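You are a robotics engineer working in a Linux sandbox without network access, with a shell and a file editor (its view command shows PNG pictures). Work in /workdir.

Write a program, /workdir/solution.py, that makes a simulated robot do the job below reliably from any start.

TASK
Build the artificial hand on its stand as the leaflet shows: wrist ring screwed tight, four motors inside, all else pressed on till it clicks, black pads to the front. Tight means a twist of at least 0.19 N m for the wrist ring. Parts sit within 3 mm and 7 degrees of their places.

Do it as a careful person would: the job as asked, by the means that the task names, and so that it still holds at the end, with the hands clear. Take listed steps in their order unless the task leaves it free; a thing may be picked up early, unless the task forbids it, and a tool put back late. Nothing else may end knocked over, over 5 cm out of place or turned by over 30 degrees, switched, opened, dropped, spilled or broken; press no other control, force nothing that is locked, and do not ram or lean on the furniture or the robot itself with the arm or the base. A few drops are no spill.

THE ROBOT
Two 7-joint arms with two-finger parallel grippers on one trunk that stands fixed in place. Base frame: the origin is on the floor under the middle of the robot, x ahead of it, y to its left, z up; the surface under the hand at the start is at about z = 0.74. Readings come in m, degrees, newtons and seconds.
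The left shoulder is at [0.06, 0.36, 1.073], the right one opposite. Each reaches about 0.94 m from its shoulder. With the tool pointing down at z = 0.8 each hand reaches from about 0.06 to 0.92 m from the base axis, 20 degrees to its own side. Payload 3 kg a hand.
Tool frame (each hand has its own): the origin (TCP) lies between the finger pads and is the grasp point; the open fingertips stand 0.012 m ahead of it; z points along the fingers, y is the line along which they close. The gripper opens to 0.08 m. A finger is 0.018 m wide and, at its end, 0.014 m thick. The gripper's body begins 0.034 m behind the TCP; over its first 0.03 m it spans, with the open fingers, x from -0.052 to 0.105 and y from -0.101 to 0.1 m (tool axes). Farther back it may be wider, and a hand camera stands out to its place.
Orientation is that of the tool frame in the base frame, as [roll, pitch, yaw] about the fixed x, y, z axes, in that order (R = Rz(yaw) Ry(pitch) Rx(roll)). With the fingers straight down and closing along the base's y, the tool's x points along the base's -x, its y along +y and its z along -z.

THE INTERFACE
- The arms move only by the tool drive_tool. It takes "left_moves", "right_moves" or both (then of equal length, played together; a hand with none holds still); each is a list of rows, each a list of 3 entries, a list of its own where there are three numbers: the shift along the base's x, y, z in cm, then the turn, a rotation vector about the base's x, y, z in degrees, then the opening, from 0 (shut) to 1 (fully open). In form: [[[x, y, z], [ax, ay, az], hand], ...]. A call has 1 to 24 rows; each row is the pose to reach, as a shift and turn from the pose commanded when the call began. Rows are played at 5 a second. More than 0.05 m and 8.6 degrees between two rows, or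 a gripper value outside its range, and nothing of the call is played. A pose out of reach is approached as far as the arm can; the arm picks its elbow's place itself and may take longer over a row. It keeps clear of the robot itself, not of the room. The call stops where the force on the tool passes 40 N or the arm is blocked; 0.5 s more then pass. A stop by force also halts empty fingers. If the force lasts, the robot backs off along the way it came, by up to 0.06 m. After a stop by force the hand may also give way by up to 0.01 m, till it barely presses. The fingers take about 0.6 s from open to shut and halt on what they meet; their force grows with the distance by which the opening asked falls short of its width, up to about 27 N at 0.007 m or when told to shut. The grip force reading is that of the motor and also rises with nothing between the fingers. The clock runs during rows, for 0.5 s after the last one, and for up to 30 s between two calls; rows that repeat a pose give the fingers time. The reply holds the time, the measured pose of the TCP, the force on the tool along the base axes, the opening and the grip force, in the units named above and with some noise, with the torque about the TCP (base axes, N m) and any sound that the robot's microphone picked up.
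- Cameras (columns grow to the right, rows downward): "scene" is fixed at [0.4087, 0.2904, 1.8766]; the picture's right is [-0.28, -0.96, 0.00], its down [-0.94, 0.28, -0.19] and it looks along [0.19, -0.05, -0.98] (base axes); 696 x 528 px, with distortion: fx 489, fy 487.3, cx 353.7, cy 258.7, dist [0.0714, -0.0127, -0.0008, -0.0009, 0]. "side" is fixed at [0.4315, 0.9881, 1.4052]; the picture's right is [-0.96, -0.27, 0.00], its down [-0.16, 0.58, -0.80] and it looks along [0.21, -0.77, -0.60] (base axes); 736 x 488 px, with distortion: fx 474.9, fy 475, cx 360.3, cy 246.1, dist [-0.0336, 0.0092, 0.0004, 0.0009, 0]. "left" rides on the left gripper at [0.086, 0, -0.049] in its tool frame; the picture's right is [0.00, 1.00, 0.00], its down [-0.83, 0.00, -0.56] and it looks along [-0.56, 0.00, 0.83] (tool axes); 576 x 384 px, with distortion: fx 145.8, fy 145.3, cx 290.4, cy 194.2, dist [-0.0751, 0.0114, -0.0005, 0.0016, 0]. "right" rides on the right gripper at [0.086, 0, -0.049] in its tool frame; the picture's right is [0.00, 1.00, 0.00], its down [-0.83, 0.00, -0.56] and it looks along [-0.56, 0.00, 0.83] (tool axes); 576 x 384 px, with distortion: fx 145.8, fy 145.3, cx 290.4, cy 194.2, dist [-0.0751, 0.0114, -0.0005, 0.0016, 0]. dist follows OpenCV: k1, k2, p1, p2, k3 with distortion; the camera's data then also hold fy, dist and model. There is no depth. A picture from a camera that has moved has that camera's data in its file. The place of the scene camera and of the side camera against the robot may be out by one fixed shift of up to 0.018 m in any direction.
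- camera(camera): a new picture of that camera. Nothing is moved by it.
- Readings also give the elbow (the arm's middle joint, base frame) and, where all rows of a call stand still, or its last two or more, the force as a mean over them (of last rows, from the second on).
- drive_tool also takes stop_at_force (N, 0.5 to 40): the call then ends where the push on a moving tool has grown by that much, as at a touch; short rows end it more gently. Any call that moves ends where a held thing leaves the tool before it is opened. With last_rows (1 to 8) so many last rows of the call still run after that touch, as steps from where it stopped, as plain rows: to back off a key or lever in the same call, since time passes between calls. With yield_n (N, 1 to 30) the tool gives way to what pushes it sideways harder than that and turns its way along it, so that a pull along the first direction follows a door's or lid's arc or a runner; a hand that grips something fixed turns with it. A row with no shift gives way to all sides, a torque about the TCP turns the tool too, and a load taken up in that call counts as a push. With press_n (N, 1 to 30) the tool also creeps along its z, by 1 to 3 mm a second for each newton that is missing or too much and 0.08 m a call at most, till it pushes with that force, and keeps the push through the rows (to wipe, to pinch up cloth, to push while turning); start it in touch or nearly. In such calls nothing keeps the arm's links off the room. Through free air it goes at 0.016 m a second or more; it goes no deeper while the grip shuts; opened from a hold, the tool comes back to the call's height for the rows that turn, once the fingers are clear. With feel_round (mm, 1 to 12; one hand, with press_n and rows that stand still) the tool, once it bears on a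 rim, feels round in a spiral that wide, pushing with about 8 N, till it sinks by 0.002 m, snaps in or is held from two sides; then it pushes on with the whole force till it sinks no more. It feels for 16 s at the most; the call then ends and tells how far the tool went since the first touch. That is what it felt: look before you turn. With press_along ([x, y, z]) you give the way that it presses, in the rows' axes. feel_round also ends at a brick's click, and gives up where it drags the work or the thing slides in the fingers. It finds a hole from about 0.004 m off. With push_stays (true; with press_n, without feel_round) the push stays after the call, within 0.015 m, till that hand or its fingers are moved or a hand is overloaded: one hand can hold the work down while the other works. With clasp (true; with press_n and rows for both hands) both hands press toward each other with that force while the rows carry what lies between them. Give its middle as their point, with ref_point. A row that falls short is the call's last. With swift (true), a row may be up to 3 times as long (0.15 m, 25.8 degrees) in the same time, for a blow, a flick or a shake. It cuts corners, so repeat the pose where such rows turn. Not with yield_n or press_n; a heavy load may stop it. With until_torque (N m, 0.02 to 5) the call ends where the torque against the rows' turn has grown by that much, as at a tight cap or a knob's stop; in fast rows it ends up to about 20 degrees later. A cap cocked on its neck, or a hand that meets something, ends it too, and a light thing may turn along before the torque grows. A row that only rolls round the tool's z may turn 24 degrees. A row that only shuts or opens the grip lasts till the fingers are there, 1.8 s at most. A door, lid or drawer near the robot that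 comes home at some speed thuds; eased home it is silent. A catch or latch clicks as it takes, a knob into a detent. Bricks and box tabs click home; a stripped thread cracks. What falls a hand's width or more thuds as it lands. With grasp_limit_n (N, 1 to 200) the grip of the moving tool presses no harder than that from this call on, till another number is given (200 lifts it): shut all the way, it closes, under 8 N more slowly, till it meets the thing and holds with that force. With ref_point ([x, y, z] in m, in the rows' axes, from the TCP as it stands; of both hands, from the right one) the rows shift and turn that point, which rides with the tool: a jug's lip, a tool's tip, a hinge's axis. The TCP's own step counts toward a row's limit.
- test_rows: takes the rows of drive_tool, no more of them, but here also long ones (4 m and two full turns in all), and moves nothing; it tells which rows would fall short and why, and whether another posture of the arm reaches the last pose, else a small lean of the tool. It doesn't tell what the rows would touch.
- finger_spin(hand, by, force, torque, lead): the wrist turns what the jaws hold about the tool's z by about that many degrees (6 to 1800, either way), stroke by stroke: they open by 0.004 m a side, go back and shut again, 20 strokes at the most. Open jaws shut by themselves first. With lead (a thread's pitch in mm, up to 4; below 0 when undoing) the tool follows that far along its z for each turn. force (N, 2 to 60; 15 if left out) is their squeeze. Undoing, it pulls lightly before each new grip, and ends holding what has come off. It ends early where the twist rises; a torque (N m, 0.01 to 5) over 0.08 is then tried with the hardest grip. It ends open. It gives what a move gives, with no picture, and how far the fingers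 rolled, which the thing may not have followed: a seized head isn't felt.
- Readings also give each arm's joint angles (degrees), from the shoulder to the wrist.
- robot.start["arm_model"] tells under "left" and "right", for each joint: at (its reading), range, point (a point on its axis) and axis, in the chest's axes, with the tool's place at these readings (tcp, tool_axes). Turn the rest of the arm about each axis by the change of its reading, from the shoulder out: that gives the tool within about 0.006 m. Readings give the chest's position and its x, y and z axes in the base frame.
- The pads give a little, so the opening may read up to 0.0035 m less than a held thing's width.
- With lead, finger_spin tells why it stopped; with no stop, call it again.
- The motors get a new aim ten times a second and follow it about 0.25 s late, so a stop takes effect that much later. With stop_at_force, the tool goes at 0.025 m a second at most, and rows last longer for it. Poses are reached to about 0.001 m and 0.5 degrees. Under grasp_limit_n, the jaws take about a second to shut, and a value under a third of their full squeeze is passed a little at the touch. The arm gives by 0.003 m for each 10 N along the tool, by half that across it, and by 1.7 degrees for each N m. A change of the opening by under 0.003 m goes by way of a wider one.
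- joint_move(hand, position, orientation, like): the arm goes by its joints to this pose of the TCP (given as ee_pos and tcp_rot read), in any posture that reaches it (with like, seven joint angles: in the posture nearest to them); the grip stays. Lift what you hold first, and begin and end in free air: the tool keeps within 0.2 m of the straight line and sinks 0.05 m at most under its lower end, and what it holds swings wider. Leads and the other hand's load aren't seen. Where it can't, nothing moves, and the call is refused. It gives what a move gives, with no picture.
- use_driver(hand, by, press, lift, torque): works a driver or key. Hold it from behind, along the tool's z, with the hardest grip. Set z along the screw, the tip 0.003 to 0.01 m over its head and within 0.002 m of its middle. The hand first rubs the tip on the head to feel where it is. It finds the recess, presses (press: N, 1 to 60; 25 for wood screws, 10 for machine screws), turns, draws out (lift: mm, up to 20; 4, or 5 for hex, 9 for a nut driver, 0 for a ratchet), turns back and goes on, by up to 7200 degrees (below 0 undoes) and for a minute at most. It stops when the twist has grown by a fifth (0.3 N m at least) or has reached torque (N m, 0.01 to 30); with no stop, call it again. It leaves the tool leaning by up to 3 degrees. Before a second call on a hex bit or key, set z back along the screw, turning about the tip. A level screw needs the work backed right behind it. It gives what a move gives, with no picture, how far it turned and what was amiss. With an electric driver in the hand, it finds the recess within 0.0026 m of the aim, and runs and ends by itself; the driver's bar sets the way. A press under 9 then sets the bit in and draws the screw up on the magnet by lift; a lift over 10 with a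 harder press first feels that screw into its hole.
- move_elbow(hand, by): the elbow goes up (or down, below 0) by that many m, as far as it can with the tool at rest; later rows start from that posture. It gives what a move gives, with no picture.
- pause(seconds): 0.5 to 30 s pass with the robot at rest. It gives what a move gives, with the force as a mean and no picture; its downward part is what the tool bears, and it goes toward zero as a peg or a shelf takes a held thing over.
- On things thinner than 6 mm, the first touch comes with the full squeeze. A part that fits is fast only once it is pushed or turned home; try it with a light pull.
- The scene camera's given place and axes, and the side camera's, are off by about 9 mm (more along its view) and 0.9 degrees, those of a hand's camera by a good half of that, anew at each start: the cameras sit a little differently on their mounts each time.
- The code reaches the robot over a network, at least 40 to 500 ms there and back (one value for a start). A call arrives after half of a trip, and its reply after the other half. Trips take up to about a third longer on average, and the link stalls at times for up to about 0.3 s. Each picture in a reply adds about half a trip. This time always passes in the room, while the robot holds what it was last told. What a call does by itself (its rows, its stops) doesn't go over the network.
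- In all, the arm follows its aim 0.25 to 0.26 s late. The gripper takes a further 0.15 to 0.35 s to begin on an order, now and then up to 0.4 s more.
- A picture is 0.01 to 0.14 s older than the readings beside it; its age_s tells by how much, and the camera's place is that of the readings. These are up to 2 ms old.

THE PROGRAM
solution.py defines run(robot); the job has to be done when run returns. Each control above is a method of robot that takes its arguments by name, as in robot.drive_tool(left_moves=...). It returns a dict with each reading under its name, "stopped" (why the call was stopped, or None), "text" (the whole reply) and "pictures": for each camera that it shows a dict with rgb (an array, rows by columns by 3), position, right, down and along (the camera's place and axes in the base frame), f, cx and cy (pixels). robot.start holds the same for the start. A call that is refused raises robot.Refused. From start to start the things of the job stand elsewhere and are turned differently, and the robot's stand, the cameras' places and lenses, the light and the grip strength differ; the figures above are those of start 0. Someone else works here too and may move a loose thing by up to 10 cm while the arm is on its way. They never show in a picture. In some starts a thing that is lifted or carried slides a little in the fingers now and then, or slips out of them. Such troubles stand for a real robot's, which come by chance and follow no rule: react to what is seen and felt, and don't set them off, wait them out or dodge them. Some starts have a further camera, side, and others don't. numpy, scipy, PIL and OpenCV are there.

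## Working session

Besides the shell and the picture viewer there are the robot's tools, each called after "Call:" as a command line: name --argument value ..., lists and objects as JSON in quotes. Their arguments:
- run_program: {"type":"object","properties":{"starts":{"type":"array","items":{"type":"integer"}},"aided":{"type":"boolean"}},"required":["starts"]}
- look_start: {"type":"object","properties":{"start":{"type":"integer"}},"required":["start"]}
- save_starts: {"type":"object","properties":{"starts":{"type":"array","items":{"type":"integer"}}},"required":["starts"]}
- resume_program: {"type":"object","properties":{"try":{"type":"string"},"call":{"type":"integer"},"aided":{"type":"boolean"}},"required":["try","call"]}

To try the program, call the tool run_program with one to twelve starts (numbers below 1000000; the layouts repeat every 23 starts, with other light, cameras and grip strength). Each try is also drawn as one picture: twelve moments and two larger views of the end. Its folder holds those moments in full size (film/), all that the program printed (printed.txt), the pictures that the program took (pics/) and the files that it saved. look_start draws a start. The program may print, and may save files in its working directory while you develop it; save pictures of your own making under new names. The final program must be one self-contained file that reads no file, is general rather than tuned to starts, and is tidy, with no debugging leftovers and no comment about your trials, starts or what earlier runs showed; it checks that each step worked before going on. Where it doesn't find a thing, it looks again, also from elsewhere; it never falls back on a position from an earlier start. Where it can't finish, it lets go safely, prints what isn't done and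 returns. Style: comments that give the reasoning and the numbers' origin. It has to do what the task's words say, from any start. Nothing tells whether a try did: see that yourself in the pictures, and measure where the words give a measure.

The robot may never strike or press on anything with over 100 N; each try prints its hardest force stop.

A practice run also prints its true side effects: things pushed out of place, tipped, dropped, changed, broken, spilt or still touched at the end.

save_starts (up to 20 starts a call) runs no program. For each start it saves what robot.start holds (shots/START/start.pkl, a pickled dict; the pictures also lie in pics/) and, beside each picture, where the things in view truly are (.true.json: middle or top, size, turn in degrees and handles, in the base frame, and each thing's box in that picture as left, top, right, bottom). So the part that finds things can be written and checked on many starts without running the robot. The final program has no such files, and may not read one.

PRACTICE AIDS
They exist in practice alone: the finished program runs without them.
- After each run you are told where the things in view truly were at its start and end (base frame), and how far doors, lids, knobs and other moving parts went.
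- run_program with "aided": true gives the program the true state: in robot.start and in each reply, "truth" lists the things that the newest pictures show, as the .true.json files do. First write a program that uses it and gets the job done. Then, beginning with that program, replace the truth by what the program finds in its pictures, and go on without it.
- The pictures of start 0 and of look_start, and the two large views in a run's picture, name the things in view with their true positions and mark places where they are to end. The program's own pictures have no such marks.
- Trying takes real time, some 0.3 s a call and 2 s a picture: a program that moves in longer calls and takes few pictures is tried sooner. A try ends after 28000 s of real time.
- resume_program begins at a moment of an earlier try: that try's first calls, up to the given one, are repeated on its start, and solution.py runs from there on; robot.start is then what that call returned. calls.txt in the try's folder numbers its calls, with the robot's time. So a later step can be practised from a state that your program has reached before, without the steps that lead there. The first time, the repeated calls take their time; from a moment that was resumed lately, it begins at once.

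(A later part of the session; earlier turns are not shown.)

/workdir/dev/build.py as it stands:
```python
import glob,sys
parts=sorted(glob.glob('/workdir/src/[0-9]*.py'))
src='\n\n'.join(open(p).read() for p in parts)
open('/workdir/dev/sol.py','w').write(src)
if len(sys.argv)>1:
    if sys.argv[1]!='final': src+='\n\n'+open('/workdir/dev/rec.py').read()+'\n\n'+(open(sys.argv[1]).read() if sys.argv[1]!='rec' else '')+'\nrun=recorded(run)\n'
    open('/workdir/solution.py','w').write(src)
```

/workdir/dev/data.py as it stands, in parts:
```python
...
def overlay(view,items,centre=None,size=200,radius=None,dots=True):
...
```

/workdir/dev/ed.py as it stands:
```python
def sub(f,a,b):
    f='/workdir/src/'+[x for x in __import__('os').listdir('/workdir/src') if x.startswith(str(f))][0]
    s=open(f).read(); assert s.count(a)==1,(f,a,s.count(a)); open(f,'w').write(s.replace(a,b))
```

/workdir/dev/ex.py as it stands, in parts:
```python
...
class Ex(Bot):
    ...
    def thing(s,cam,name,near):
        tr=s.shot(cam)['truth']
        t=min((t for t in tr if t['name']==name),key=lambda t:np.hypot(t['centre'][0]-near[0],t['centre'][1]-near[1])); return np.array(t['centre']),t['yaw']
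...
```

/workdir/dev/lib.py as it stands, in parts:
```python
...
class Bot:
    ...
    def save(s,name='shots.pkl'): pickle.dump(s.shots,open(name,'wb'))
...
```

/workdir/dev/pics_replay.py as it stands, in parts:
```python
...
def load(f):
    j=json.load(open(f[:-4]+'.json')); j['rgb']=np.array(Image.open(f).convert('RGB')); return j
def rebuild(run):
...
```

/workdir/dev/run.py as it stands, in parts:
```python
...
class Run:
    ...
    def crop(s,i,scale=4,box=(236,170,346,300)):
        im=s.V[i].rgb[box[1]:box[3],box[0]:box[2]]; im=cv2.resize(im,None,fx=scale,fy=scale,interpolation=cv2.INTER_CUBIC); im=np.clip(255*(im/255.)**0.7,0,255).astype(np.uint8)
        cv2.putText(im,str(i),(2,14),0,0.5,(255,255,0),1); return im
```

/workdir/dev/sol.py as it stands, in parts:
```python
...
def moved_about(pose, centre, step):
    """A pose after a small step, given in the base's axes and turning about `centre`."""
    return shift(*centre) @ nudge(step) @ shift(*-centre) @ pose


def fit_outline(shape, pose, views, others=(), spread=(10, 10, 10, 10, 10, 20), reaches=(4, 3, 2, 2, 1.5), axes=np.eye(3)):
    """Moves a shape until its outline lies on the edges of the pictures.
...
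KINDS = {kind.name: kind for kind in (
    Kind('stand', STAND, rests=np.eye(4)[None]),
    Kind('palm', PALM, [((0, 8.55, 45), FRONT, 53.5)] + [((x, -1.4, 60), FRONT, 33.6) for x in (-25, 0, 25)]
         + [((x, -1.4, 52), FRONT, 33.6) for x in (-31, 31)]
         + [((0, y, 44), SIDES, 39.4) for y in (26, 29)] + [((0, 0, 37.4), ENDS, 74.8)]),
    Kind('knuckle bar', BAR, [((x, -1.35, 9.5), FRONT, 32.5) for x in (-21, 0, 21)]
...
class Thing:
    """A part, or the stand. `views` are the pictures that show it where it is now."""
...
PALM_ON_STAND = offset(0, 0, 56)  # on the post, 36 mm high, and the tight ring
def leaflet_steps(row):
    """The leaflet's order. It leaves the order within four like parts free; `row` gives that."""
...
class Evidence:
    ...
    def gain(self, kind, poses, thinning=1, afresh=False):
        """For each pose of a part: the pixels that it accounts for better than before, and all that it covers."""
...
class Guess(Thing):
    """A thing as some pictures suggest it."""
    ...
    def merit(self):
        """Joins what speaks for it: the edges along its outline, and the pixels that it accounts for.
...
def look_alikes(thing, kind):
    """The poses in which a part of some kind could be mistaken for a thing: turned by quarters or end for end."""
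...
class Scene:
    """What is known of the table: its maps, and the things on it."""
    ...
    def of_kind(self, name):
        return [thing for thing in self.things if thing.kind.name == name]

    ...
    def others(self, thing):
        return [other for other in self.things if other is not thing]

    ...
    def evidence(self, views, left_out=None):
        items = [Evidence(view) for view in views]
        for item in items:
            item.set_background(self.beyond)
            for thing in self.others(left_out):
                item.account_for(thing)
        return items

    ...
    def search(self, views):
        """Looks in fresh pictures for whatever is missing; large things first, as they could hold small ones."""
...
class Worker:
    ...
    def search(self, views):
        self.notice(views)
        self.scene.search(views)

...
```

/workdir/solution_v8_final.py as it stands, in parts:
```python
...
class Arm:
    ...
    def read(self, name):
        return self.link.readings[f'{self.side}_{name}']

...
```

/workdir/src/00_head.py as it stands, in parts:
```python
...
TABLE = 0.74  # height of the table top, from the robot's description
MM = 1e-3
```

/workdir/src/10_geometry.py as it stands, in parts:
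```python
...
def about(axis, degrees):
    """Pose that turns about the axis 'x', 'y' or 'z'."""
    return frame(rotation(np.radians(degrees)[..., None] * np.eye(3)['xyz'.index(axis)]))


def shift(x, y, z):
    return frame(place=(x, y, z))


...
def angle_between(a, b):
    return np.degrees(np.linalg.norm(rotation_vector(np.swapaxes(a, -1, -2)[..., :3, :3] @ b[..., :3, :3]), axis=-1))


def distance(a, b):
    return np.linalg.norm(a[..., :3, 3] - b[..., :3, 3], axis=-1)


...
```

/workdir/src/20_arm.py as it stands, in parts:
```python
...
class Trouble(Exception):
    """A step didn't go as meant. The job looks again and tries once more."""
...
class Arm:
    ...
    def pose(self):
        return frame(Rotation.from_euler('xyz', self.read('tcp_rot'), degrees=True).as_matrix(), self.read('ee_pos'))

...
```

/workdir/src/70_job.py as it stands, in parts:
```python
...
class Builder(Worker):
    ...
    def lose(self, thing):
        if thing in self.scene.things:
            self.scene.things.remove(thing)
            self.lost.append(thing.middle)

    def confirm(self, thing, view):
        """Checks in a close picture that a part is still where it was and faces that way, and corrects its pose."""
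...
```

```bash
cd /workdir/dev; cat > s118.py <<'E'
from pics_replay import *
cams,V=rebuild('/workdir/runs/053_start118'); S=pickle.load(open('s118.pkl','rb'))
for s,c in cams.items(): c.error=S['err'][s]; c.table_colour=S['col'][s]
def scene():
    sc=Scene(); sc.beyond,sc.top,sc.floor=S['maps']; sc.handled=True
    stand=Thing(KINDS['stand'],shift(0.76,0.16,TABLE)@about('z',-90)); sc.things=[stand]; o=stand.pose@PALM_ON_STAND
    for st in leaflet_steps(range(4)):
        if st.kind.name=='thumb tip': break
        sc.things.append(Thing(st.kind,o@st.place,built=True))
    sc.things+=[Thing(KINDS[n],P) for n,P in S['things'] if n in('finger link','fingertip')]
    return sc
def desc(t): return f'mid {(t.middle*1e3).round(0)} down {(-t.pose[2,:3]).round(2)} foot {(t.foot-TABLE)*1e3:.1f} zaxis-heading {np.degrees(np.arctan2(t.pose[1,2],t.pose[0,2])):.0f}'
SETS=[(335,337,339,342),(348,350,352,356),(415,417,419,421),(431,433,435,437),(440,442,444,431,433,435,437),(518,520,523,506,511,513,515),(595,597,599,601),(607,609,611,613)]
if __name__=='__main__':
    rows=[]
    for ks in SETS:
        sc=scene(); t0=time.time(); sc.search([V[k] for k in ks])
        for t in sc.of_kind('thumb tip'):
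            ev=sc.evidence([V[k] for k in ks],t); g=Guess(t.kind,t.pose,ev,sc.others(t))
            print(ks,desc(t),'doubt',t.doubtful,'merit %.3f sup %.2f'%(g.merit(),g.support),'%.0fs'%(time.time()-t0),flush=True)
            rows.append(np.hstack([overlay(V[k],[(t.shape,t.pose)]) for k in ks[:4]]))
    rows+=[rows[0]*0]*(len(rows)%2)
    Image.fromarray(np.vstack([np.hstack(rows[i:i+2]) for i in range(0,len(rows),2)])).save('/workdir/v/o118.png')
E
OMP_NUM_THREADS=1 python s118.py
```

```text
(335, 337, 339, 342) mid [734. -79. 751.] down [ 0.   -0.99 -0.12] foot 1.1 zaxis-heading -13 doubt True merit 0.533 sup 0.73 3s
(348, 350, 352, 356) mid [734. -79. 750.] down [-0.   -0.99 -0.12] foot 0.0 zaxis-heading -16 doubt False merit 0.523 sup 0.72 3s
(415, 417, 419, 421) mid [748. -58. 751.] down [-0.   -0.99 -0.12] foot 1.1 zaxis-heading -32 doubt False merit 0.487 sup 0.68 3s
(431, 433, 435, 437) mid [746. -33. 750.] down [-0.   -0.99 -0.12] foot 0.0 zaxis-heading -22 doubt True merit 0.495 sup 0.68 3s
(440, 442, 444, 431, 433, 435, 437) mid [746. -33. 752.] down [-0.   -0.99 -0.12] foot 1.4 zaxis-heading -21 doubt True merit 0.434 sup 0.62 5s
(518, 520, 523, 506, 511, 513, 515) mid [755. -43. 752.] down [-0.   -0.99 -0.12] foot 1.3 zaxis-heading -31 doubt False merit 0.431 sup 0.63 5s
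(595, 597, 599, 601) mid [763. -41. 751.] down [ 0.   -0.99 -0.12] foot 1.1 zaxis-heading -60 doubt False merit 0.526 sup 0.74 3s
(607, 609, 611, 613) mid [763. -40. 751.] down [ 0.   -0.99 -0.12] foot 1.1 zaxis-heading -61 doubt False merit 0.496 sup 0.69 3s
```

View /workdir/v/o118.png

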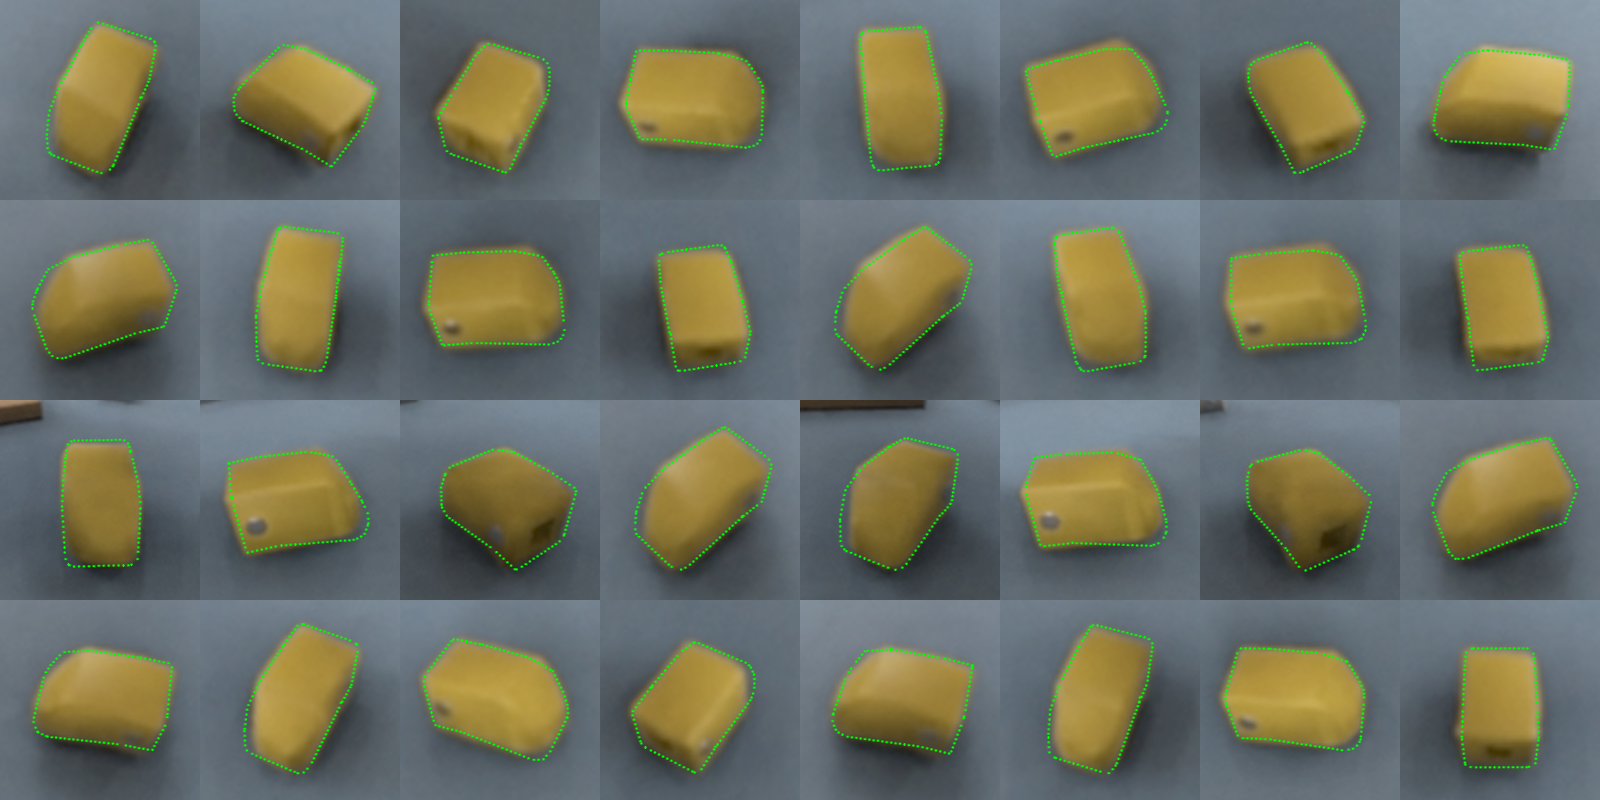

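```bash
cd /workdir/dev; sed -n 262,290p ../src/70_job.py; cat > s118b.py <<'E'
from s118 import *
for ks,cs in (((348,350,352,356),(345,361,378)),((400,402,404,408),(413,)),((440,442,444,431,433,435,437),(449,464)),((518,520,523,506,511,513,515),(527,)),((595,597,599,601),(604,)),((607,609,611,613),(616,))):
    sc=scene(); sc.search([V[k] for k in ks]); t,=sc.of_kind('thumb tip')
    for c in cs:
        item,=sc.evidence([V[c]],t)
        steps = itertools.product(*[np.arange(-12, 13, 3) * MM] * 2, [0], [0], [0], np.radians([-15, 0, 15]))
        poses = np.array([moved_about(t.pose, t.middle, np.array(step)) for step in steps])
        poses = [t.pose, *poses[np.argsort(-item.gain(t.kind, poses, 2)[0])[:5]], *look_alikes(t, t.kind)]
        P,sup=map(np.array,zip(*(fit_outline(t.shape,p,[V[c]],sc.others(t),reaches=(4,3,2,2),spread=(3,3,0,0,0,6)) for p in poses)))
        g,a=item.gain(t.kind,P); sco=sup+g/(a.max()+20)
        print(c,'sup',sup.round(2),'\n   col',(g/(a.max()+20)).round(2),'\n   ang',np.array([angle_between(p,t.pose) for p in P]).round(0),'best',(sco+0.08*(np.arange(len(P))==0)).argmax())
E
OMP_NUM_THREADS=1 python s118b.py
```

```text
        poses = [thing.pose, *poses[np.argsort(-item.gain(thing.kind, poses, 2)[0])[:5]], *look_alikes(thing, thing.kind)]
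        pose, support = refit(item, thing.kind, poses, self.scene.others(thing), reaches=(4, 3, 2, 2),
                              spread=(3, 3, 0, 0, 0, 6))
        before, thing.pose = thing.pose, min(pose @ thing.kind.twins, key=lambda twin: angle_between(twin, thing.pose))
        self.notice([view])
        mistaken = any(other.built and overlap(thing, other) for other in self.scene.of_kind(thing.kind.name))
        if support < 0.25 or mistaken or angle_between(before, thing.pose) > 45 or thing not in self.scene.things:
            self.lose(thing)
            raise Trouble(f'the {thing.kind.name} is not where it was')

    def regard_held(self):
        """Finds how far the part has slid between the pads.

        One picture can't tell a slide down from one sideways, so it is taken to have followed its weight.
        """
        move = self.move
        item, = self.scene.evidence([self.cameras[move.arm].shoot()])
        self.check()
        tool = item.view.tool
        most = 8 * MM - carry(move.gripped, move.thing.shape.corners)[:, 2].min()  # farther, and it would have left the pads
        slides = np.array([0, -6, -3, 3, 6, 9, 12, 15, 18]) * MM
        slides = slides[slides <= max(most, 0), None] * unit(tool[2, :3] * [-1, 0, -1])
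        pose, _ = refit(item, move.thing.kind, tool @ frame(place=slides) @ move.gripped, self.scene.things,
                        axes=tool[:3, :3], spread=(0.3, 0.5, 0.7, 0.3, 0.3, 0.3), reaches=(3, 2, 2))
        move.thing.pose, move.held = pose, inverse(tool) @ pose

    def has_room(self, move):
        """Whether the hand can still bring the part to its goal as it holds it now."""
        room = self.planner.room()
345 sup [0.71 0.7  0.72 0.71 0.58 0.61 0.73 0.54 0.63 0.52 0.62 0.55 0.74] 
   col [0.43 0.44 0.43 0.43 0.43 0.44 0.48 0.26 0.46 0.25 0.44 0.46 0.45] 
   ang [  1.   0.   1.   1.   6.   1.  90. 180.  90. 179. 179. 179. 178.] best 0
361 sup [0.66 0.64 0.68 0.67 0.57 0.66 0.71 0.53 0.59 0.49 0.63 0.54 0.73] 
   col [0.42 0.43 0.43 0.43 0.41 0.43 0.46 0.25 0.46 0.22 0.44 0.45 0.46] 
   ang [  0.   0.   1.   0.   4.   0.  90. 180.  90. 179. 179. 180. 179.] best 12
378 sup [0.69 0.68 0.71 0.69 0.7  0.57 0.76 0.51 0.65 0.51 0.6  0.56 0.73] 
   col [0.44 0.45 0.44 0.44 0.44 0.44 0.47 0.25 0.48 0.24 0.47 0.46 0.48] 
   ang [  0.   1.   1.   0.   0.   4.  90. 180.  90. 179. 179. 180. 179.] best 6
413 sup [0.52 0.52 0.53 0.53 0.5  0.53 0.62 0.48 0.55 0.38 0.5  0.5  0.54] 
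   col [0.45 0.45 0.46 0.46 0.44 0.46 0.44 0.24 0.41 0.25 0.46 0.46 0.41] 
   ang [  1.   1.   1.   1.   1.   1.  90. 180.  90. 179. 178. 179. 179.] best 6
449 sup [0.6  0.62 0.6  0.66 0.45 0.53 0.74 0.53 0.59 0.47 0.58 0.55 0.71] 
   col [0.4  0.41 0.4  0.39 0.42 0.42 0.44 0.24 0.44 0.23 0.43 0.46 0.44] 
   ang [  0.   1.   0.   0.   5.   5.  90. 180.  90. 179. 179. 179. 179.] best 6
464 sup [0.61 0.59 0.61 0.54 0.67 0.62 0.74 0.56 0.63 0.48 0.59 0.57 0.75] 
   col [0.39 0.39 0.39 0.42 0.38 0.39 0.44 0.24 0.44 0.22 0.41 0.45 0.44] 
   ang [  1.   1.   1.   2.   0.   0.  90. 180.  90. 179. 179. 180. 179.] best 12
527 sup [0.48 0.48 0.51 0.37 0.41 0.54 0.7  0.43 0.49 0.39 0.42 0.43 0.38] 
   col [0.44 0.44 0.44 0.41 0.41 0.38 0.45 0.23 0.39 0.23 0.37 0.4  0.43] 
   ang [  1.   1.   1.  10.   8.   0.  90. 180.  90. 179. 180. 179. 175.] best 6
604 sup [0.71 0.71 0.79 0.74 0.46 0.42 0.5  0.56 0.69 0.36 0.63 0.77 0.36] 
   col [0.39 0.39 0.43 0.43 0.43 0.41 0.36 0.33 0.43 0.27 0.35 0.46 0.35] 
   ang [  1.   1.   0.   0.   1.  14.  90. 180.  90. 179. 175. 180. 176.] best 11
616 sup [0.8  0.74 0.8  0.36 0.5  0.77 0.76 0.5  0.72 0.43 0.63 0.68 0.39] 
   col [0.43 0.44 0.43 0.42 0.36 0.43 0.44 0.33 0.44 0.27 0.35 0.46 0.36] 
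   ang [  1.   1.   1.   2.  12.   1.  90. 180.  90. 179. 176. 180. 176.] best 0
```

```bash
cd /workdir; python - <<'E'
from PIL import Image, ImageDraw
import glob, json, numpy as np
W=Image.new('RGB',(1600,1280)); row=0
for r in ('runs/052_start117','runs/053_start121'):
    L=[]
    for f in sorted(glob.glob(r+'/pics/*left.png')+glob.glob(r+'/pics/*right.png')):
        if int(f.split('/')[-1][:3])<235: continue
        a=np.array(Image.open(f).convert('RGB')).astype(int)[215:290,265:315]
        m=((a[...,0]>a[...,2]*1.8)&(a[...,1]>a[...,2]*1.4)&(a[...,1]>a[...,0]*0.62)&(a[...,0]>30))
        if m.mean()>0.12: L.append(f)
    print([f.split('/')[-1] for f in L])
    for i,f in enumerate(L[-10:]):
        im=Image.open(f).convert('RGB').crop((220,170,360,310)).resize((320,320),Image.LANCZOS)
        im=Image.fromarray((255*(np.array(im)/255.)**0.7).astype(np.uint8))
        j=json.load(open(f[:-4]+'.json'))
        ImageDraw.Draw(im).text((4,4),f[9:]+str(np.round(j['position'],3)),fill='yellow')
        W.paste(im,((i%5)*320,(row+i//5)*320))
    row+=2
W.save('v/chk2.png')
E
```

```text
['244_left.png', '249_left.png', '254_left.png', '266_right.png', '268_right.png', '278_right.png', '287_right.png', '296_left.png', '299_left.png', '304_left.png', '306_left.png', '315_left.png', '320_left.png', '398_left.png']
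['281_left.png', '294_right.png', '299_right.png', '301_right.png', '311_right.png', '320_right.png', '329_left.png', '334_left.png', '336_left.png']
```

View /workdir/v/chk2.png

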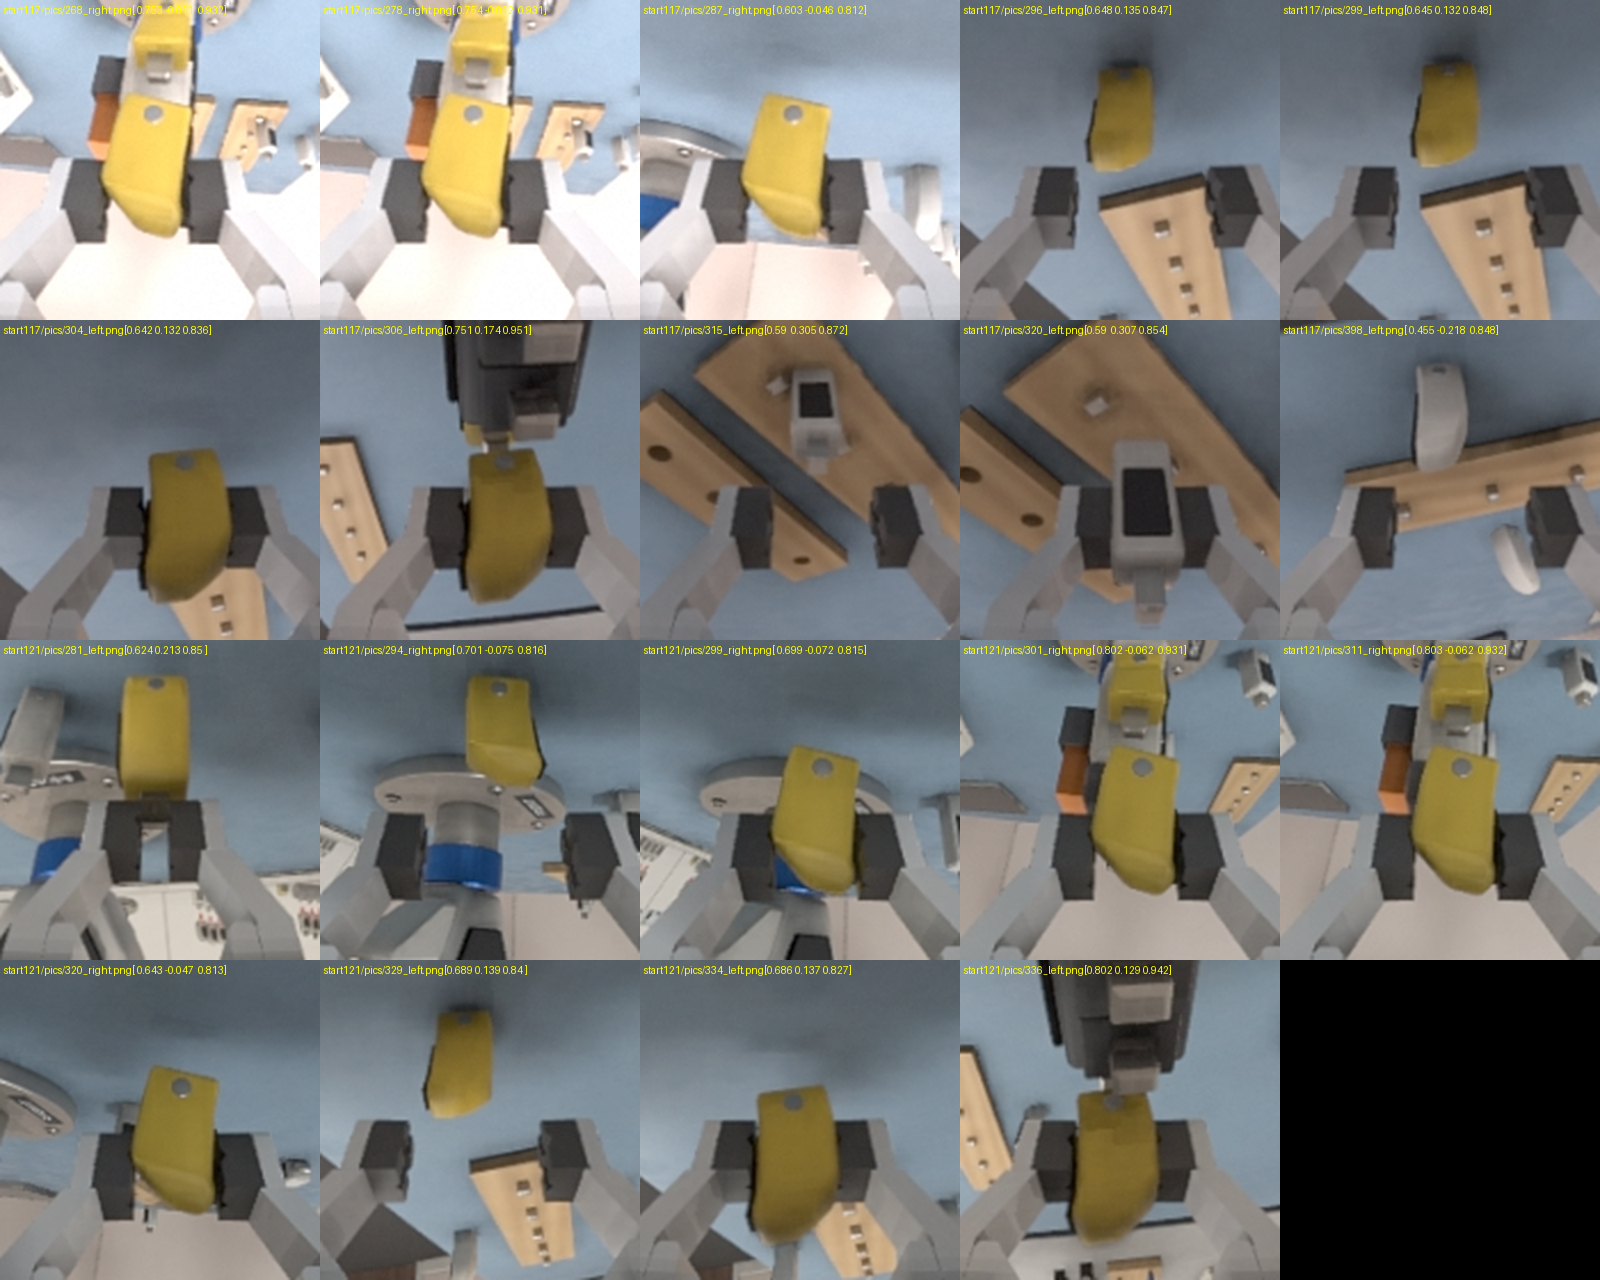

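```bash
cd /workdir/dev; PYTHONPATH=/workdir/dev python - <<'E'
from ed import sub
sub(70,"""        self.aim = None  # the arm and the tool pose that are to blame if something goes wrong now
""","""        self.disputed = []  # poses of parts that the last look before the grip has spoken against
        self.aim = None  # the arm and the tool pose that are to blame if something goes wrong now
""")
sub(70,"""        poses = [thing.pose, *poses[np.argsort(-item.gain(thing.kind, poses, 2)[0])[:5]], *look_alikes(thing, thing.kind)]
""","""        poses = [thing.pose, *poses[np.argsort(-item.gain(thing.kind, poses, 2)[0])[:5]]]
        # One picture may wrongly favour a look-alike. So a pose that has twice been found anew, from several sides, stands.
        if sum(distance(pose, thing.pose) < 6 * MM and angle_between(pose, thing.pose) < 15 for pose in self.disputed) < 2:
            poses += look_alikes(thing, thing.kind)
""")
sub(70,"""thing not in self.scene.things:
            self.lose(thing)
            raise Trouble(f'the {thing.kind.name} is not where it was')
""","""thing not in self.scene.things:
            self.disputed.append(before)
            self.lose(thing)
            raise Trouble(f'the {thing.kind.name} is not where it was')
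""")
E
python build.py; diff ../src/70_job.py ../src_v8/70_job.py; cat > s118c.py <<'E'
from s118 import *
import types
w=Builder.__new__(Builder); w.disputed=[]; w.lost=[]
for ks,c in (((335,337,339,342),345),((348,350,352,356),361),((364,366,368,373),378),((381,383,385,390),378),((440,442,444,431,433,435,437),449),((452,454,456,460),464),((467,470,472,476),464)):
    w.scene=sc=scene(); sc.search([V[k] for k in ks]); t,=sc.of_kind('thumb tip')
    try: w.confirm(t,V[c]); print(c,'accepted',desc(t))
    except Trouble as e: print(c,e,len(w.disputed))
E
OMP_NUM_THREADS=1 python s118c.py
```

```text
30d29
<         self.disputed = []  # poses of parts that the last look before the grip has spoken against
263,266c262
<         poses = [thing.pose, *poses[np.argsort(-item.gain(thing.kind, poses, 2)[0])[:5]]]
<         # One picture may wrongly favour a look-alike. So a pose that has twice been found anew, from several sides, stands.
<         if sum(distance(pose, thing.pose) < 6 * MM and angle_between(pose, thing.pose) < 15 for pose in self.disputed) < 2:
<             poses += look_alikes(thing, thing.kind)
---
>         poses = [thing.pose, *poses[np.argsort(-item.gain(thing.kind, poses, 2)[0])[:5]], *look_alikes(thing, thing.kind)]
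273d268
<             self.disputed.append(before)
345 the thumb tip is not where it was 1
361 the thumb tip is not where it was 2
378 accepted mid [733. -79. 750.] down [-0.   -0.99 -0.12] foot 0.0 zaxis-heading -16
378 accepted mid [734. -79. 751.] down [-0.   -0.99 -0.12] foot 1.0 zaxis-heading -15
449 the thumb tip is not where it was 3
464 the thumb tip is not where it was 4
464 accepted mid [745. -33. 750.] down [-0.   -0.99 -0.12] foot 0.0 zaxis-heading -21
```

```bash
cd /workdir; for f in runs/0[2-5]*/printed.txt; do n=$(grep "is not where it was" $f | sed 's/.*: the/the/' | sort | uniq -c | awk '$1>1' | tr '\n' ';'); [ -n "$n" ] && echo $f $n; done; echo; grep -l "is not where it was" runs/0[3-5]*/printed.txt | wc -l; ls -d runs/0[3-5]* | wc -l
```

```text
runs/027_start38/printed.txt 2 the palm is not where it was;
runs/028_start39/printed.txt 2 the knuckle bar is not where it was;
runs/033_start49/printed.txt 4 the motor is not where it was; 2 the thumb tip is not where it was;
runs/033_start50/printed.txt 4 the motor is not where it was;
runs/033_start53/printed.txt 2 the palm is not where it was;
runs/038_start49/printed.txt 2 the motor is not where it was;
runs/039_start63/printed.txt 2 the knuckle bar is not where it was;
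runs/053_start118/printed.txt 8 the thumb tip is not where it was;

16
93
```

```bash
cd /workdir/dev; python build.py final; cd ..; cp solution.py solution_v9_final.py; cp -r src src_v9; diff solution.py solution_v8_final.py; python -c "import ast;ast.parse(open('solution.py').read())"; awk 'length>140' solution.py | wc -l
```

```text
1974d1973
<         self.disputed = []  # poses of parts that the last look before the grip has spoken against
2207,2210c2206
<         poses = [thing.pose, *poses[np.argsort(-item.gain(thing.kind, poses, 2)[0])[:5]]]
<         # One picture may wrongly favour a look-alike. So a pose that has twice been found anew, from several sides, stands.
<         if sum(distance(pose, thing.pose) < 6 * MM and angle_between(pose, thing.pose) < 15 for pose in self.disputed) < 2:
<             poses += look_alikes(thing, thing.kind)
---
>         poses = [thing.pose, *poses[np.argsort(-item.gain(thing.kind, poses, 2)[0])[:5]], *look_alikes(thing, thing.kind)]
2217d2212
<             self.disputed.append(before)
1
```

Call:
run_program --starts '[124,125,126,127,128,129]'

```text
start 124: the program ran to its end; ended at 944 s after 417 calls; force stops 0; side effects: none; picture: runs/054_start124/film.png
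truly, at the start (base frame, m): finger motor middle [0.744, 0.588, 0.759], turned -88.0 degrees; finger motor middle [0.746, 0.542, 0.759], turned -88.0 degrees; finger motor middle [0.747, 0.496, 0.759], turned -88.0 degrees; finger motor middle [0.66, 0.259, 0.757], turned 25.0 degrees; wrist ring middle [0.805, 0.288, 0.75], turned -11.0 degrees; hand palm middle [0.865, 0.484, 0.777], turned -48.0 degrees; knuckle bar middle [0.668, 0.039, 0.758], turned -151.0 degrees; finger link middle [0.685, 0.527, 0.749], turned 143.0 degrees; fingertip middle [0.654, 0.208, 0.762], turned 114.0 degrees; finger link middle [0.553, 0.465, 0.765], turned -155.0 degrees; fingertip middle [0.586, 0.224, 0.762], turned 27.0 degrees; finger link middle [0.645, 0.697, 0.765], turned 13.0 degrees; fingertip middle [0.723, -0.113, 0.762], turned 163.0 degrees; finger link middle [0.663, 0.154, 0.765], turned -42.0 degrees; fingertip middle [0.748, 0.015, 0.762], turned 163.0 degrees; thumb link middle [0.707, 0.692, 0.762], turned 15.0 degrees
truly, at the end (base frame, m): finger motor middle [0.76, 0.191, 0.866], turned -132.0 degrees; finger motor middle [0.76, 0.149, 0.866], turned -136.0 degrees; finger motor middle [0.76, 0.128, 0.866], turned -115.0 degrees; finger motor middle [0.761, 0.171, 0.866], turned 9.0 degrees; wrist ring middle [0.76, 0.16, 0.786], turned -21.0 degrees; hand palm middle [0.768, 0.147, 0.834], turned -90.0 degrees; knuckle bar middle [0.759, 0.16, 0.89], turned -90.0 degrees; finger link middle [0.759, 0.191, 0.916], turned -90.0 degrees; fingertip middle [0.757, 0.128, 0.958], turned -90.0 degrees; finger link middle [0.759, 0.128, 0.92], turned -90.0 degrees; fingertip middle [0.757, 0.15, 0.961], turned -90.0 degrees; finger link middle [0.759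, 0.149, 0.923], turned -90.0 degrees; fingertip middle [0.757, 0.171, 0.958], turned -90.0 degrees; finger link middle [0.759, 0.171, 0.92], turned -91.0 degrees; fingertip middle [0.757, 0.192, 0.954], turned -90.0 degrees; thumb link middle [0.756, 0.096, 0.851], turned -90.0 degrees
palm: the palm is not where it was
Every part is fitted.

start 125: the program ran to its end; ended at 1065 s after 494 calls; force stops 0; side effects: none; picture: runs/054_start125/film.png
truly, at the start (base frame, m): finger motor middle [0.811, 0.477, 0.759], turned -72.0 degrees; finger motor middle [0.826, 0.433, 0.759], turned -72.0 degrees; finger motor middle [0.84, 0.389, 0.759], turned -72.0 degrees; finger motor middle [0.695, 0.255, 0.757], turned 105.0 degrees; wrist ring middle [0.569, 0.16, 0.75], turned -88.0 degrees; hand palm middle [0.701, 0.005, 0.777], turned -28.0 degrees; knuckle bar middle [0.753, 0.219, 0.758], turned 94.0 degrees; finger link middle [0.555, 0.446, 0.765], turned 138.0 degrees; fingertip middle [0.56, 0.003, 0.762], turned 90.0 degrees; finger link middle [0.559, 0.321, 0.765], turned -148.0 degrees; fingertip middle [0.785, -0.178, 0.762], turned 60.0 degrees; finger link middle [0.725, 0.11, 0.777], turned 35.0 degrees; fingertip middle [0.636, 0.129, 0.762], turned -163.0 degrees; finger link middle [0.667, 0.186, 0.765], turned -17.0 degrees; fingertip middle [0.744, -0.076, 0.762], turned -68.0 degrees; thumb link middle [0.568, 0.511, 0.762], turned 22.0 degrees
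truly, at the end (base frame, m): finger motor middle [0.76, 0.1, 0.866], turned -111.0 degrees; finger motor middle [0.76, 0.121, 0.866], turned -109.0 degrees; finger motor middle [0.76, 0.142, 0.866], turned -109.0 degrees; finger motor middle [0.76, 0.079, 0.866], turned 100.0 degrees; wrist ring middle [0.76, 0.11, 0.786], turned -94.0 degrees; hand palm middle [0.768, 0.098, 0.834], turned -90.0 degrees; knuckle bar middle [0.759, 0.11, 0.89], turned -90.0 degrees; finger link middle [0.759, 0.141, 0.916], turned -90.0 degrees; fingertip middle [0.757, 0.078, 0.958], turned -90.0 degrees; finger link middle [0.759, 0.078, 0.92], turned -90.0 degrees; fingertip middle [0.757, 0.141, 0.954], turned -90.0 degrees; finger link middle [0.759, 0.099, 0.923], turned -90.0 degrees; fingertip middle [0.757, 0.099, 0.961], turned -90.0 degrees; finger link middle [0.759, 0.12, 0.92], turned -90.0 degrees; fingertip middle [0.757, 0.12, 0.958], turned -90.0 degrees; thumb link middle [0.756, 0.046, 0.851], turned -90.0 degrees
battery: the battery slipped out
thumb link: the thumb link slipped out
Every part is fitted.

start 126: the program ran to its end; ended at 871 s after 410 calls; force stops 0; side effects: none; picture: runs/054_start126/film.png
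truly, at the start (base frame, m): finger motor middle [0.683, 0.581, 0.757], turned -70.0 degrees; finger motor middle [0.855, 0.54, 0.759], turned -82.0 degrees; finger motor middle [0.861, 0.495, 0.759], turned -82.0 degrees; finger motor middle [0.772, 0.338, 0.757], turned 65.0 degrees; wrist ring middle [0.69, 0.269, 0.75], turned 20.0 degrees; hand palm middle [0.855, 0.296, 0.777], turned 7.0 degrees; knuckle bar middle [0.797, -0.097, 0.758], turned -71.0 degrees; finger link middle [0.772, 0.55, 0.765], turned -10.0 degrees; fingertip middle [0.806, 0.07, 0.762], turned -86.0 degrees; finger link middle [0.609, 0.294, 0.765], turned -106.0 degrees; fingertip middle [0.63, 0.144, 0.762], turned -160.0 degrees; finger link middle [0.834, 0.601, 0.777], turned -118.0 degrees; fingertip middle [0.78, -0.214, 0.762], turned 36.0 degrees; finger link middle [0.552, 0.043, 0.765], turned -154.0 degrees; fingertip middle [0.55, -0.177, 0.762], turned -130.0 degrees; thumb link middle [0.555, 0.477, 0.762], turned -172.0 degrees
truly, at the end (base frame, m): finger motor middle [0.761, 0.129, 0.866], turned -106.0 degrees; finger motor middle [0.76, 0.191, 0.866], turned -159.0 degrees; finger motor middle [0.76, 0.17, 0.866], turned -168.0 degrees; finger motor middle [0.76, 0.15, 0.866], turned 42.0 degrees; wrist ring middle [0.76, 0.16, 0.786], turned -169.0 degrees; hand palm middle [0.768, 0.148, 0.834], turned -90.0 degrees; knuckle bar middle [0.759, 0.16, 0.89], turned -90.0 degrees; finger link middle [0.759, 0.15, 0.923], turned -90.0 degrees; fingertip middle [0.757, 0.15, 0.961], turned -90.0 degrees; finger link middle [0.759, 0.17, 0.92], turned -90.0 degrees; fingertip middle [0.757, 0.171, 0.958], turned -90.0 degrees; finger link middle [0.759,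 0.191, 0.916], turned -90.0 degrees; fingertip middle [0.757, 0.191, 0.954], turned -90.0 degrees; finger link middle [0.759, 0.128, 0.92], turned -90.0 degrees; fingertip middle [0.757, 0.128, 0.958], turned -89.0 degrees; thumb link middle [0.757, 0.096, 0.851], turned -89.0 degrees
palm: the palm slipped out
Every part is fitted.

start 127: the program ran to its end; ended at 894 s after 407 calls; force stops 0; side effects: none; picture: runs/054_start127/film.png
truly, at the start (base frame, m): finger motor middle [0.789, 0.611, 0.759], turned -87.0 degrees; finger motor middle [0.791, 0.565, 0.759], turned -87.0 degrees; finger motor middle [0.793, 0.519, 0.759], turned -87.0 degrees; finger motor middle [0.868, 0.355, 0.757], turned -44.0 degrees; wrist ring middle [0.714, 0.23, 0.75], turned -26.0 degrees; hand palm middle [0.85, 0.276, 0.777], turned 159.0 degrees; knuckle bar middle [0.757, -0.165, 0.758], turned -117.0 degrees; finger link middle [0.563, 0.28, 0.765], turned 41.0 degrees; fingertip middle [0.668, 0.118, 0.762], turned 21.0 degrees; finger link middle [0.553, 0.46, 0.765], turned -171.0 degrees; fingertip middle [0.574, 0.053, 0.762], turned 134.0 degrees; finger link middle [0.727, 0.293, 0.765], turned 116.0 degrees; fingertip middle [0.82, -0.326, 0.762], turned 119.0 degrees; finger link middle [0.566, 0.655, 0.765], turned -63.0 degrees; fingertip middle [0.618, 0.063, 0.762], turned 29.0 degrees; thumb link middle [0.616, 0.201, 0.762], turned 144.0 degrees
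truly, at the end (base frame, m): finger motor middle [0.76, 0.149, 0.866], turned -124.0 degrees; finger motor middle [0.76, 0.129, 0.866], turned -118.0 degrees; finger motor middle [0.76, 0.171, 0.866], turned -136.0 degrees; finger motor middle [0.76, 0.192, 0.866], turned -105.0 degrees; wrist ring middle [0.76, 0.16, 0.786], turned -31.0 degrees; hand palm middle [0.768, 0.148, 0.834], turned -90.0 degrees; knuckle bar middle [0.759, 0.16, 0.89], turned -90.0 degrees; finger link middle [0.759, 0.15, 0.923], turned -90.0 degrees; fingertip middle [0.757, 0.171, 0.958], turned -90.0 degrees; finger link middle [0.759, 0.171, 0.92], turned -91.0 degrees; fingertip middle [0.757, 0.128, 0.958], turned -90.0 degrees; finger link middle [0.759, 0.192, 0.916], turned -90.0 degrees; fingertip middle [0.757, 0.191, 0.954], turned -90.0 degrees; finger link middle [0.759, 0.128, 0.92], turned -90.0 degrees; fingertip middle [0.757, 0.149, 0.961], turned -89.0 degrees; thumb link middle [0.757, 0.096, 0.851], turned -90.0 degrees
Every part is fitted.

start 128: the program ran to its end; ended at 970 s after 423 calls; force stops 0; side effects: none; picture: runs/054_start128/film.png
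truly, at the start (base frame, m): finger motor middle [0.77, 0.508, 0.757], turned 117.0 degrees; finger motor middle [0.713, 0.475, 0.759], turned -94.0 degrees; finger motor middle [0.71, 0.429, 0.759], turned -94.0 degrees; finger motor middle [0.708, 0.383, 0.759], turned -94.0 degrees; wrist ring middle [0.724, 0.274, 0.75], turned -57.0 degrees; hand palm middle [0.58, 0.217, 0.777], turned -14.0 degrees; knuckle bar middle [0.839, 0.2, 0.758], turned 85.0 degrees; finger link middle [0.833, 0.439, 0.765], turned -72.0 degrees; fingertip middle [0.689, 0.18, 0.762], turned -140.0 degrees; finger link middle [0.901, 0.59, 0.765], turned 159.0 degrees; fingertip middle [0.832, 0.039, 0.762], turned 119.0 degrees; finger link middle [0.56, 0.614, 0.765], turned 34.0 degrees; fingertip middle [0.637, 0.017, 0.762], turned -10.0 degrees; finger link middle [0.755, 0.195, 0.765], turned 87.0 degrees; fingertip middle [0.71, -0.088, 0.762], turned -176.0 degrees; thumb link middle [0.551, 0.497, 0.762], turned -44.0 degrees
truly, at the end (base frame, m): finger motor middle [0.761, 0.1, 0.866], turned 78.0 degrees; finger motor middle [0.76, 0.12, 0.866], turned -135.0 degrees; finger motor middle [0.76, 0.142, 0.866], turned -123.0 degrees; finger motor middle [0.76, 0.079, 0.866], turned -112.0 degrees; wrist ring middle [0.76, 0.11, 0.786], turned -59.0 degrees; hand palm middle [0.768, 0.098, 0.834], turned -90.0 degrees; knuckle bar middle [0.759, 0.11, 0.89], turned -90.0 degrees; finger link middle [0.759, 0.078, 0.92], turned -90.0 degrees; fingertip middle [0.757, 0.142, 0.954], turned -90.0 degrees; finger link middle [0.759, 0.141, 0.916], turned -90.0 degrees; fingertip middle [0.757, 0.079, 0.958], turned -90.0 degrees; finger link middle [0.759, 0.1,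 0.923], turned -90.0 degrees; fingertip middle [0.757, 0.099, 0.961], turned -90.0 degrees; finger link middle [0.759, 0.12, 0.92], turned -90.0 degrees; fingertip middle [0.757, 0.121, 0.958], turned -90.0 degrees; thumb link middle [0.756, 0.046, 0.851], turned -90.0 degrees
Every part is fitted.

start 129: the program ran to its end; ended at 795 s after 296 calls; force stops 0; side effects: none; picture: runs/054_start129/film.png
truly, at the start (base frame, m): finger motor middle [0.741, 0.573, 0.757], turned 58.0 degrees; finger motor middle [0.835, 0.51, 0.759], turned -64.0 degrees; finger motor middle [0.856, 0.469, 0.759], turned -64.0 degrees; finger motor middle [0.876, 0.427, 0.759], turned -64.0 degrees; wrist ring middle [0.722, 0.274, 0.75], turned 153.0 degrees; hand palm middle [0.842, 0.158, 0.777], turned 158.0 degrees; knuckle bar middle [0.59, 0.045, 0.758], turned 12.0 degrees; finger link middle [0.549, 0.297, 0.765], turned -146.0 degrees; fingertip middle [0.672, 0.061, 0.762], turned -108.0 degrees; finger link middle [0.673, 0.131, 0.765], turned 71.0 degrees; fingertip middle [0.802, -0.103, 0.762], turned -107.0 degrees; finger link middle [0.635, 0.182, 0.765], turned -2.0 degrees; fingertip middle [0.542, -0.044, 0.762], turned 134.0 degrees; finger link middle [0.664, 0.628, 0.765], turned -14.0 degrees; fingertip middle [0.554, -0.143, 0.762], turned -80.0 degrees; thumb link middle [0.606, 0.127, 0.762], turned 89.0 degrees
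truly, at the end (base frame, m): finger motor middle [0.76, 0.079, 0.866], turned 21.0 degrees; finger motor middle [0.76, 0.1, 0.866], turned -134.0 degrees; finger motor middle [0.76, 0.121, 0.866], turned -126.0 degrees; finger motor middle [0.76, 0.142, 0.866], turned -120.0 degrees; wrist ring middle [0.76, 0.11, 0.786], turned 107.0 degrees; hand palm middle [0.768, 0.097, 0.834], turned -90.0 degrees; knuckle bar middle [0.758, 0.11, 0.89], turned -90.0 degrees; finger link middle [0.549, 0.297, 0.765], turned -146.0 degrees; fingertip middle [0.672, 0.061, 0.762], turned -108.0 degrees; finger link middle [0.673, 0.131, 0.765], turned 71.0 degrees; fingertip middle [0.802, -0.103, 0.762], turned -107.0 degrees; finger link middle [0.635, 0.182, 0.765], turned -2.0 degrees; fingertip middle [0.542, -0.044, 0.762], turned 134.0 degrees; finger link middle [0.664, 0.628, 0.765], turned -14.0 degrees; fingertip middle [0.554, -0.143, 0.762], turned -80.0 degrees; thumb link middle [0.606, 0.127, 0.762], turned 89.0 degrees
battery: the battery slipped out
battery: no way to grip it was found
battery: no way to grip it was found
battery: no way to grip it was found
battery: no way to grip it was found
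battery: no way to grip it was found
battery: no way to grip it was found
battery: no way to grip it was found
battery: no way to grip it was found
battery: no way to grip it was found
battery: no way to grip it was found
battery: no way to grip it was found
Giving up: Trouble('the battery could not be fitted')
Not done: battery, thumb link, thumb tip, finger link, finger link, finger link, finger link, fingertip, fingertip, fingertip, fingertip
```

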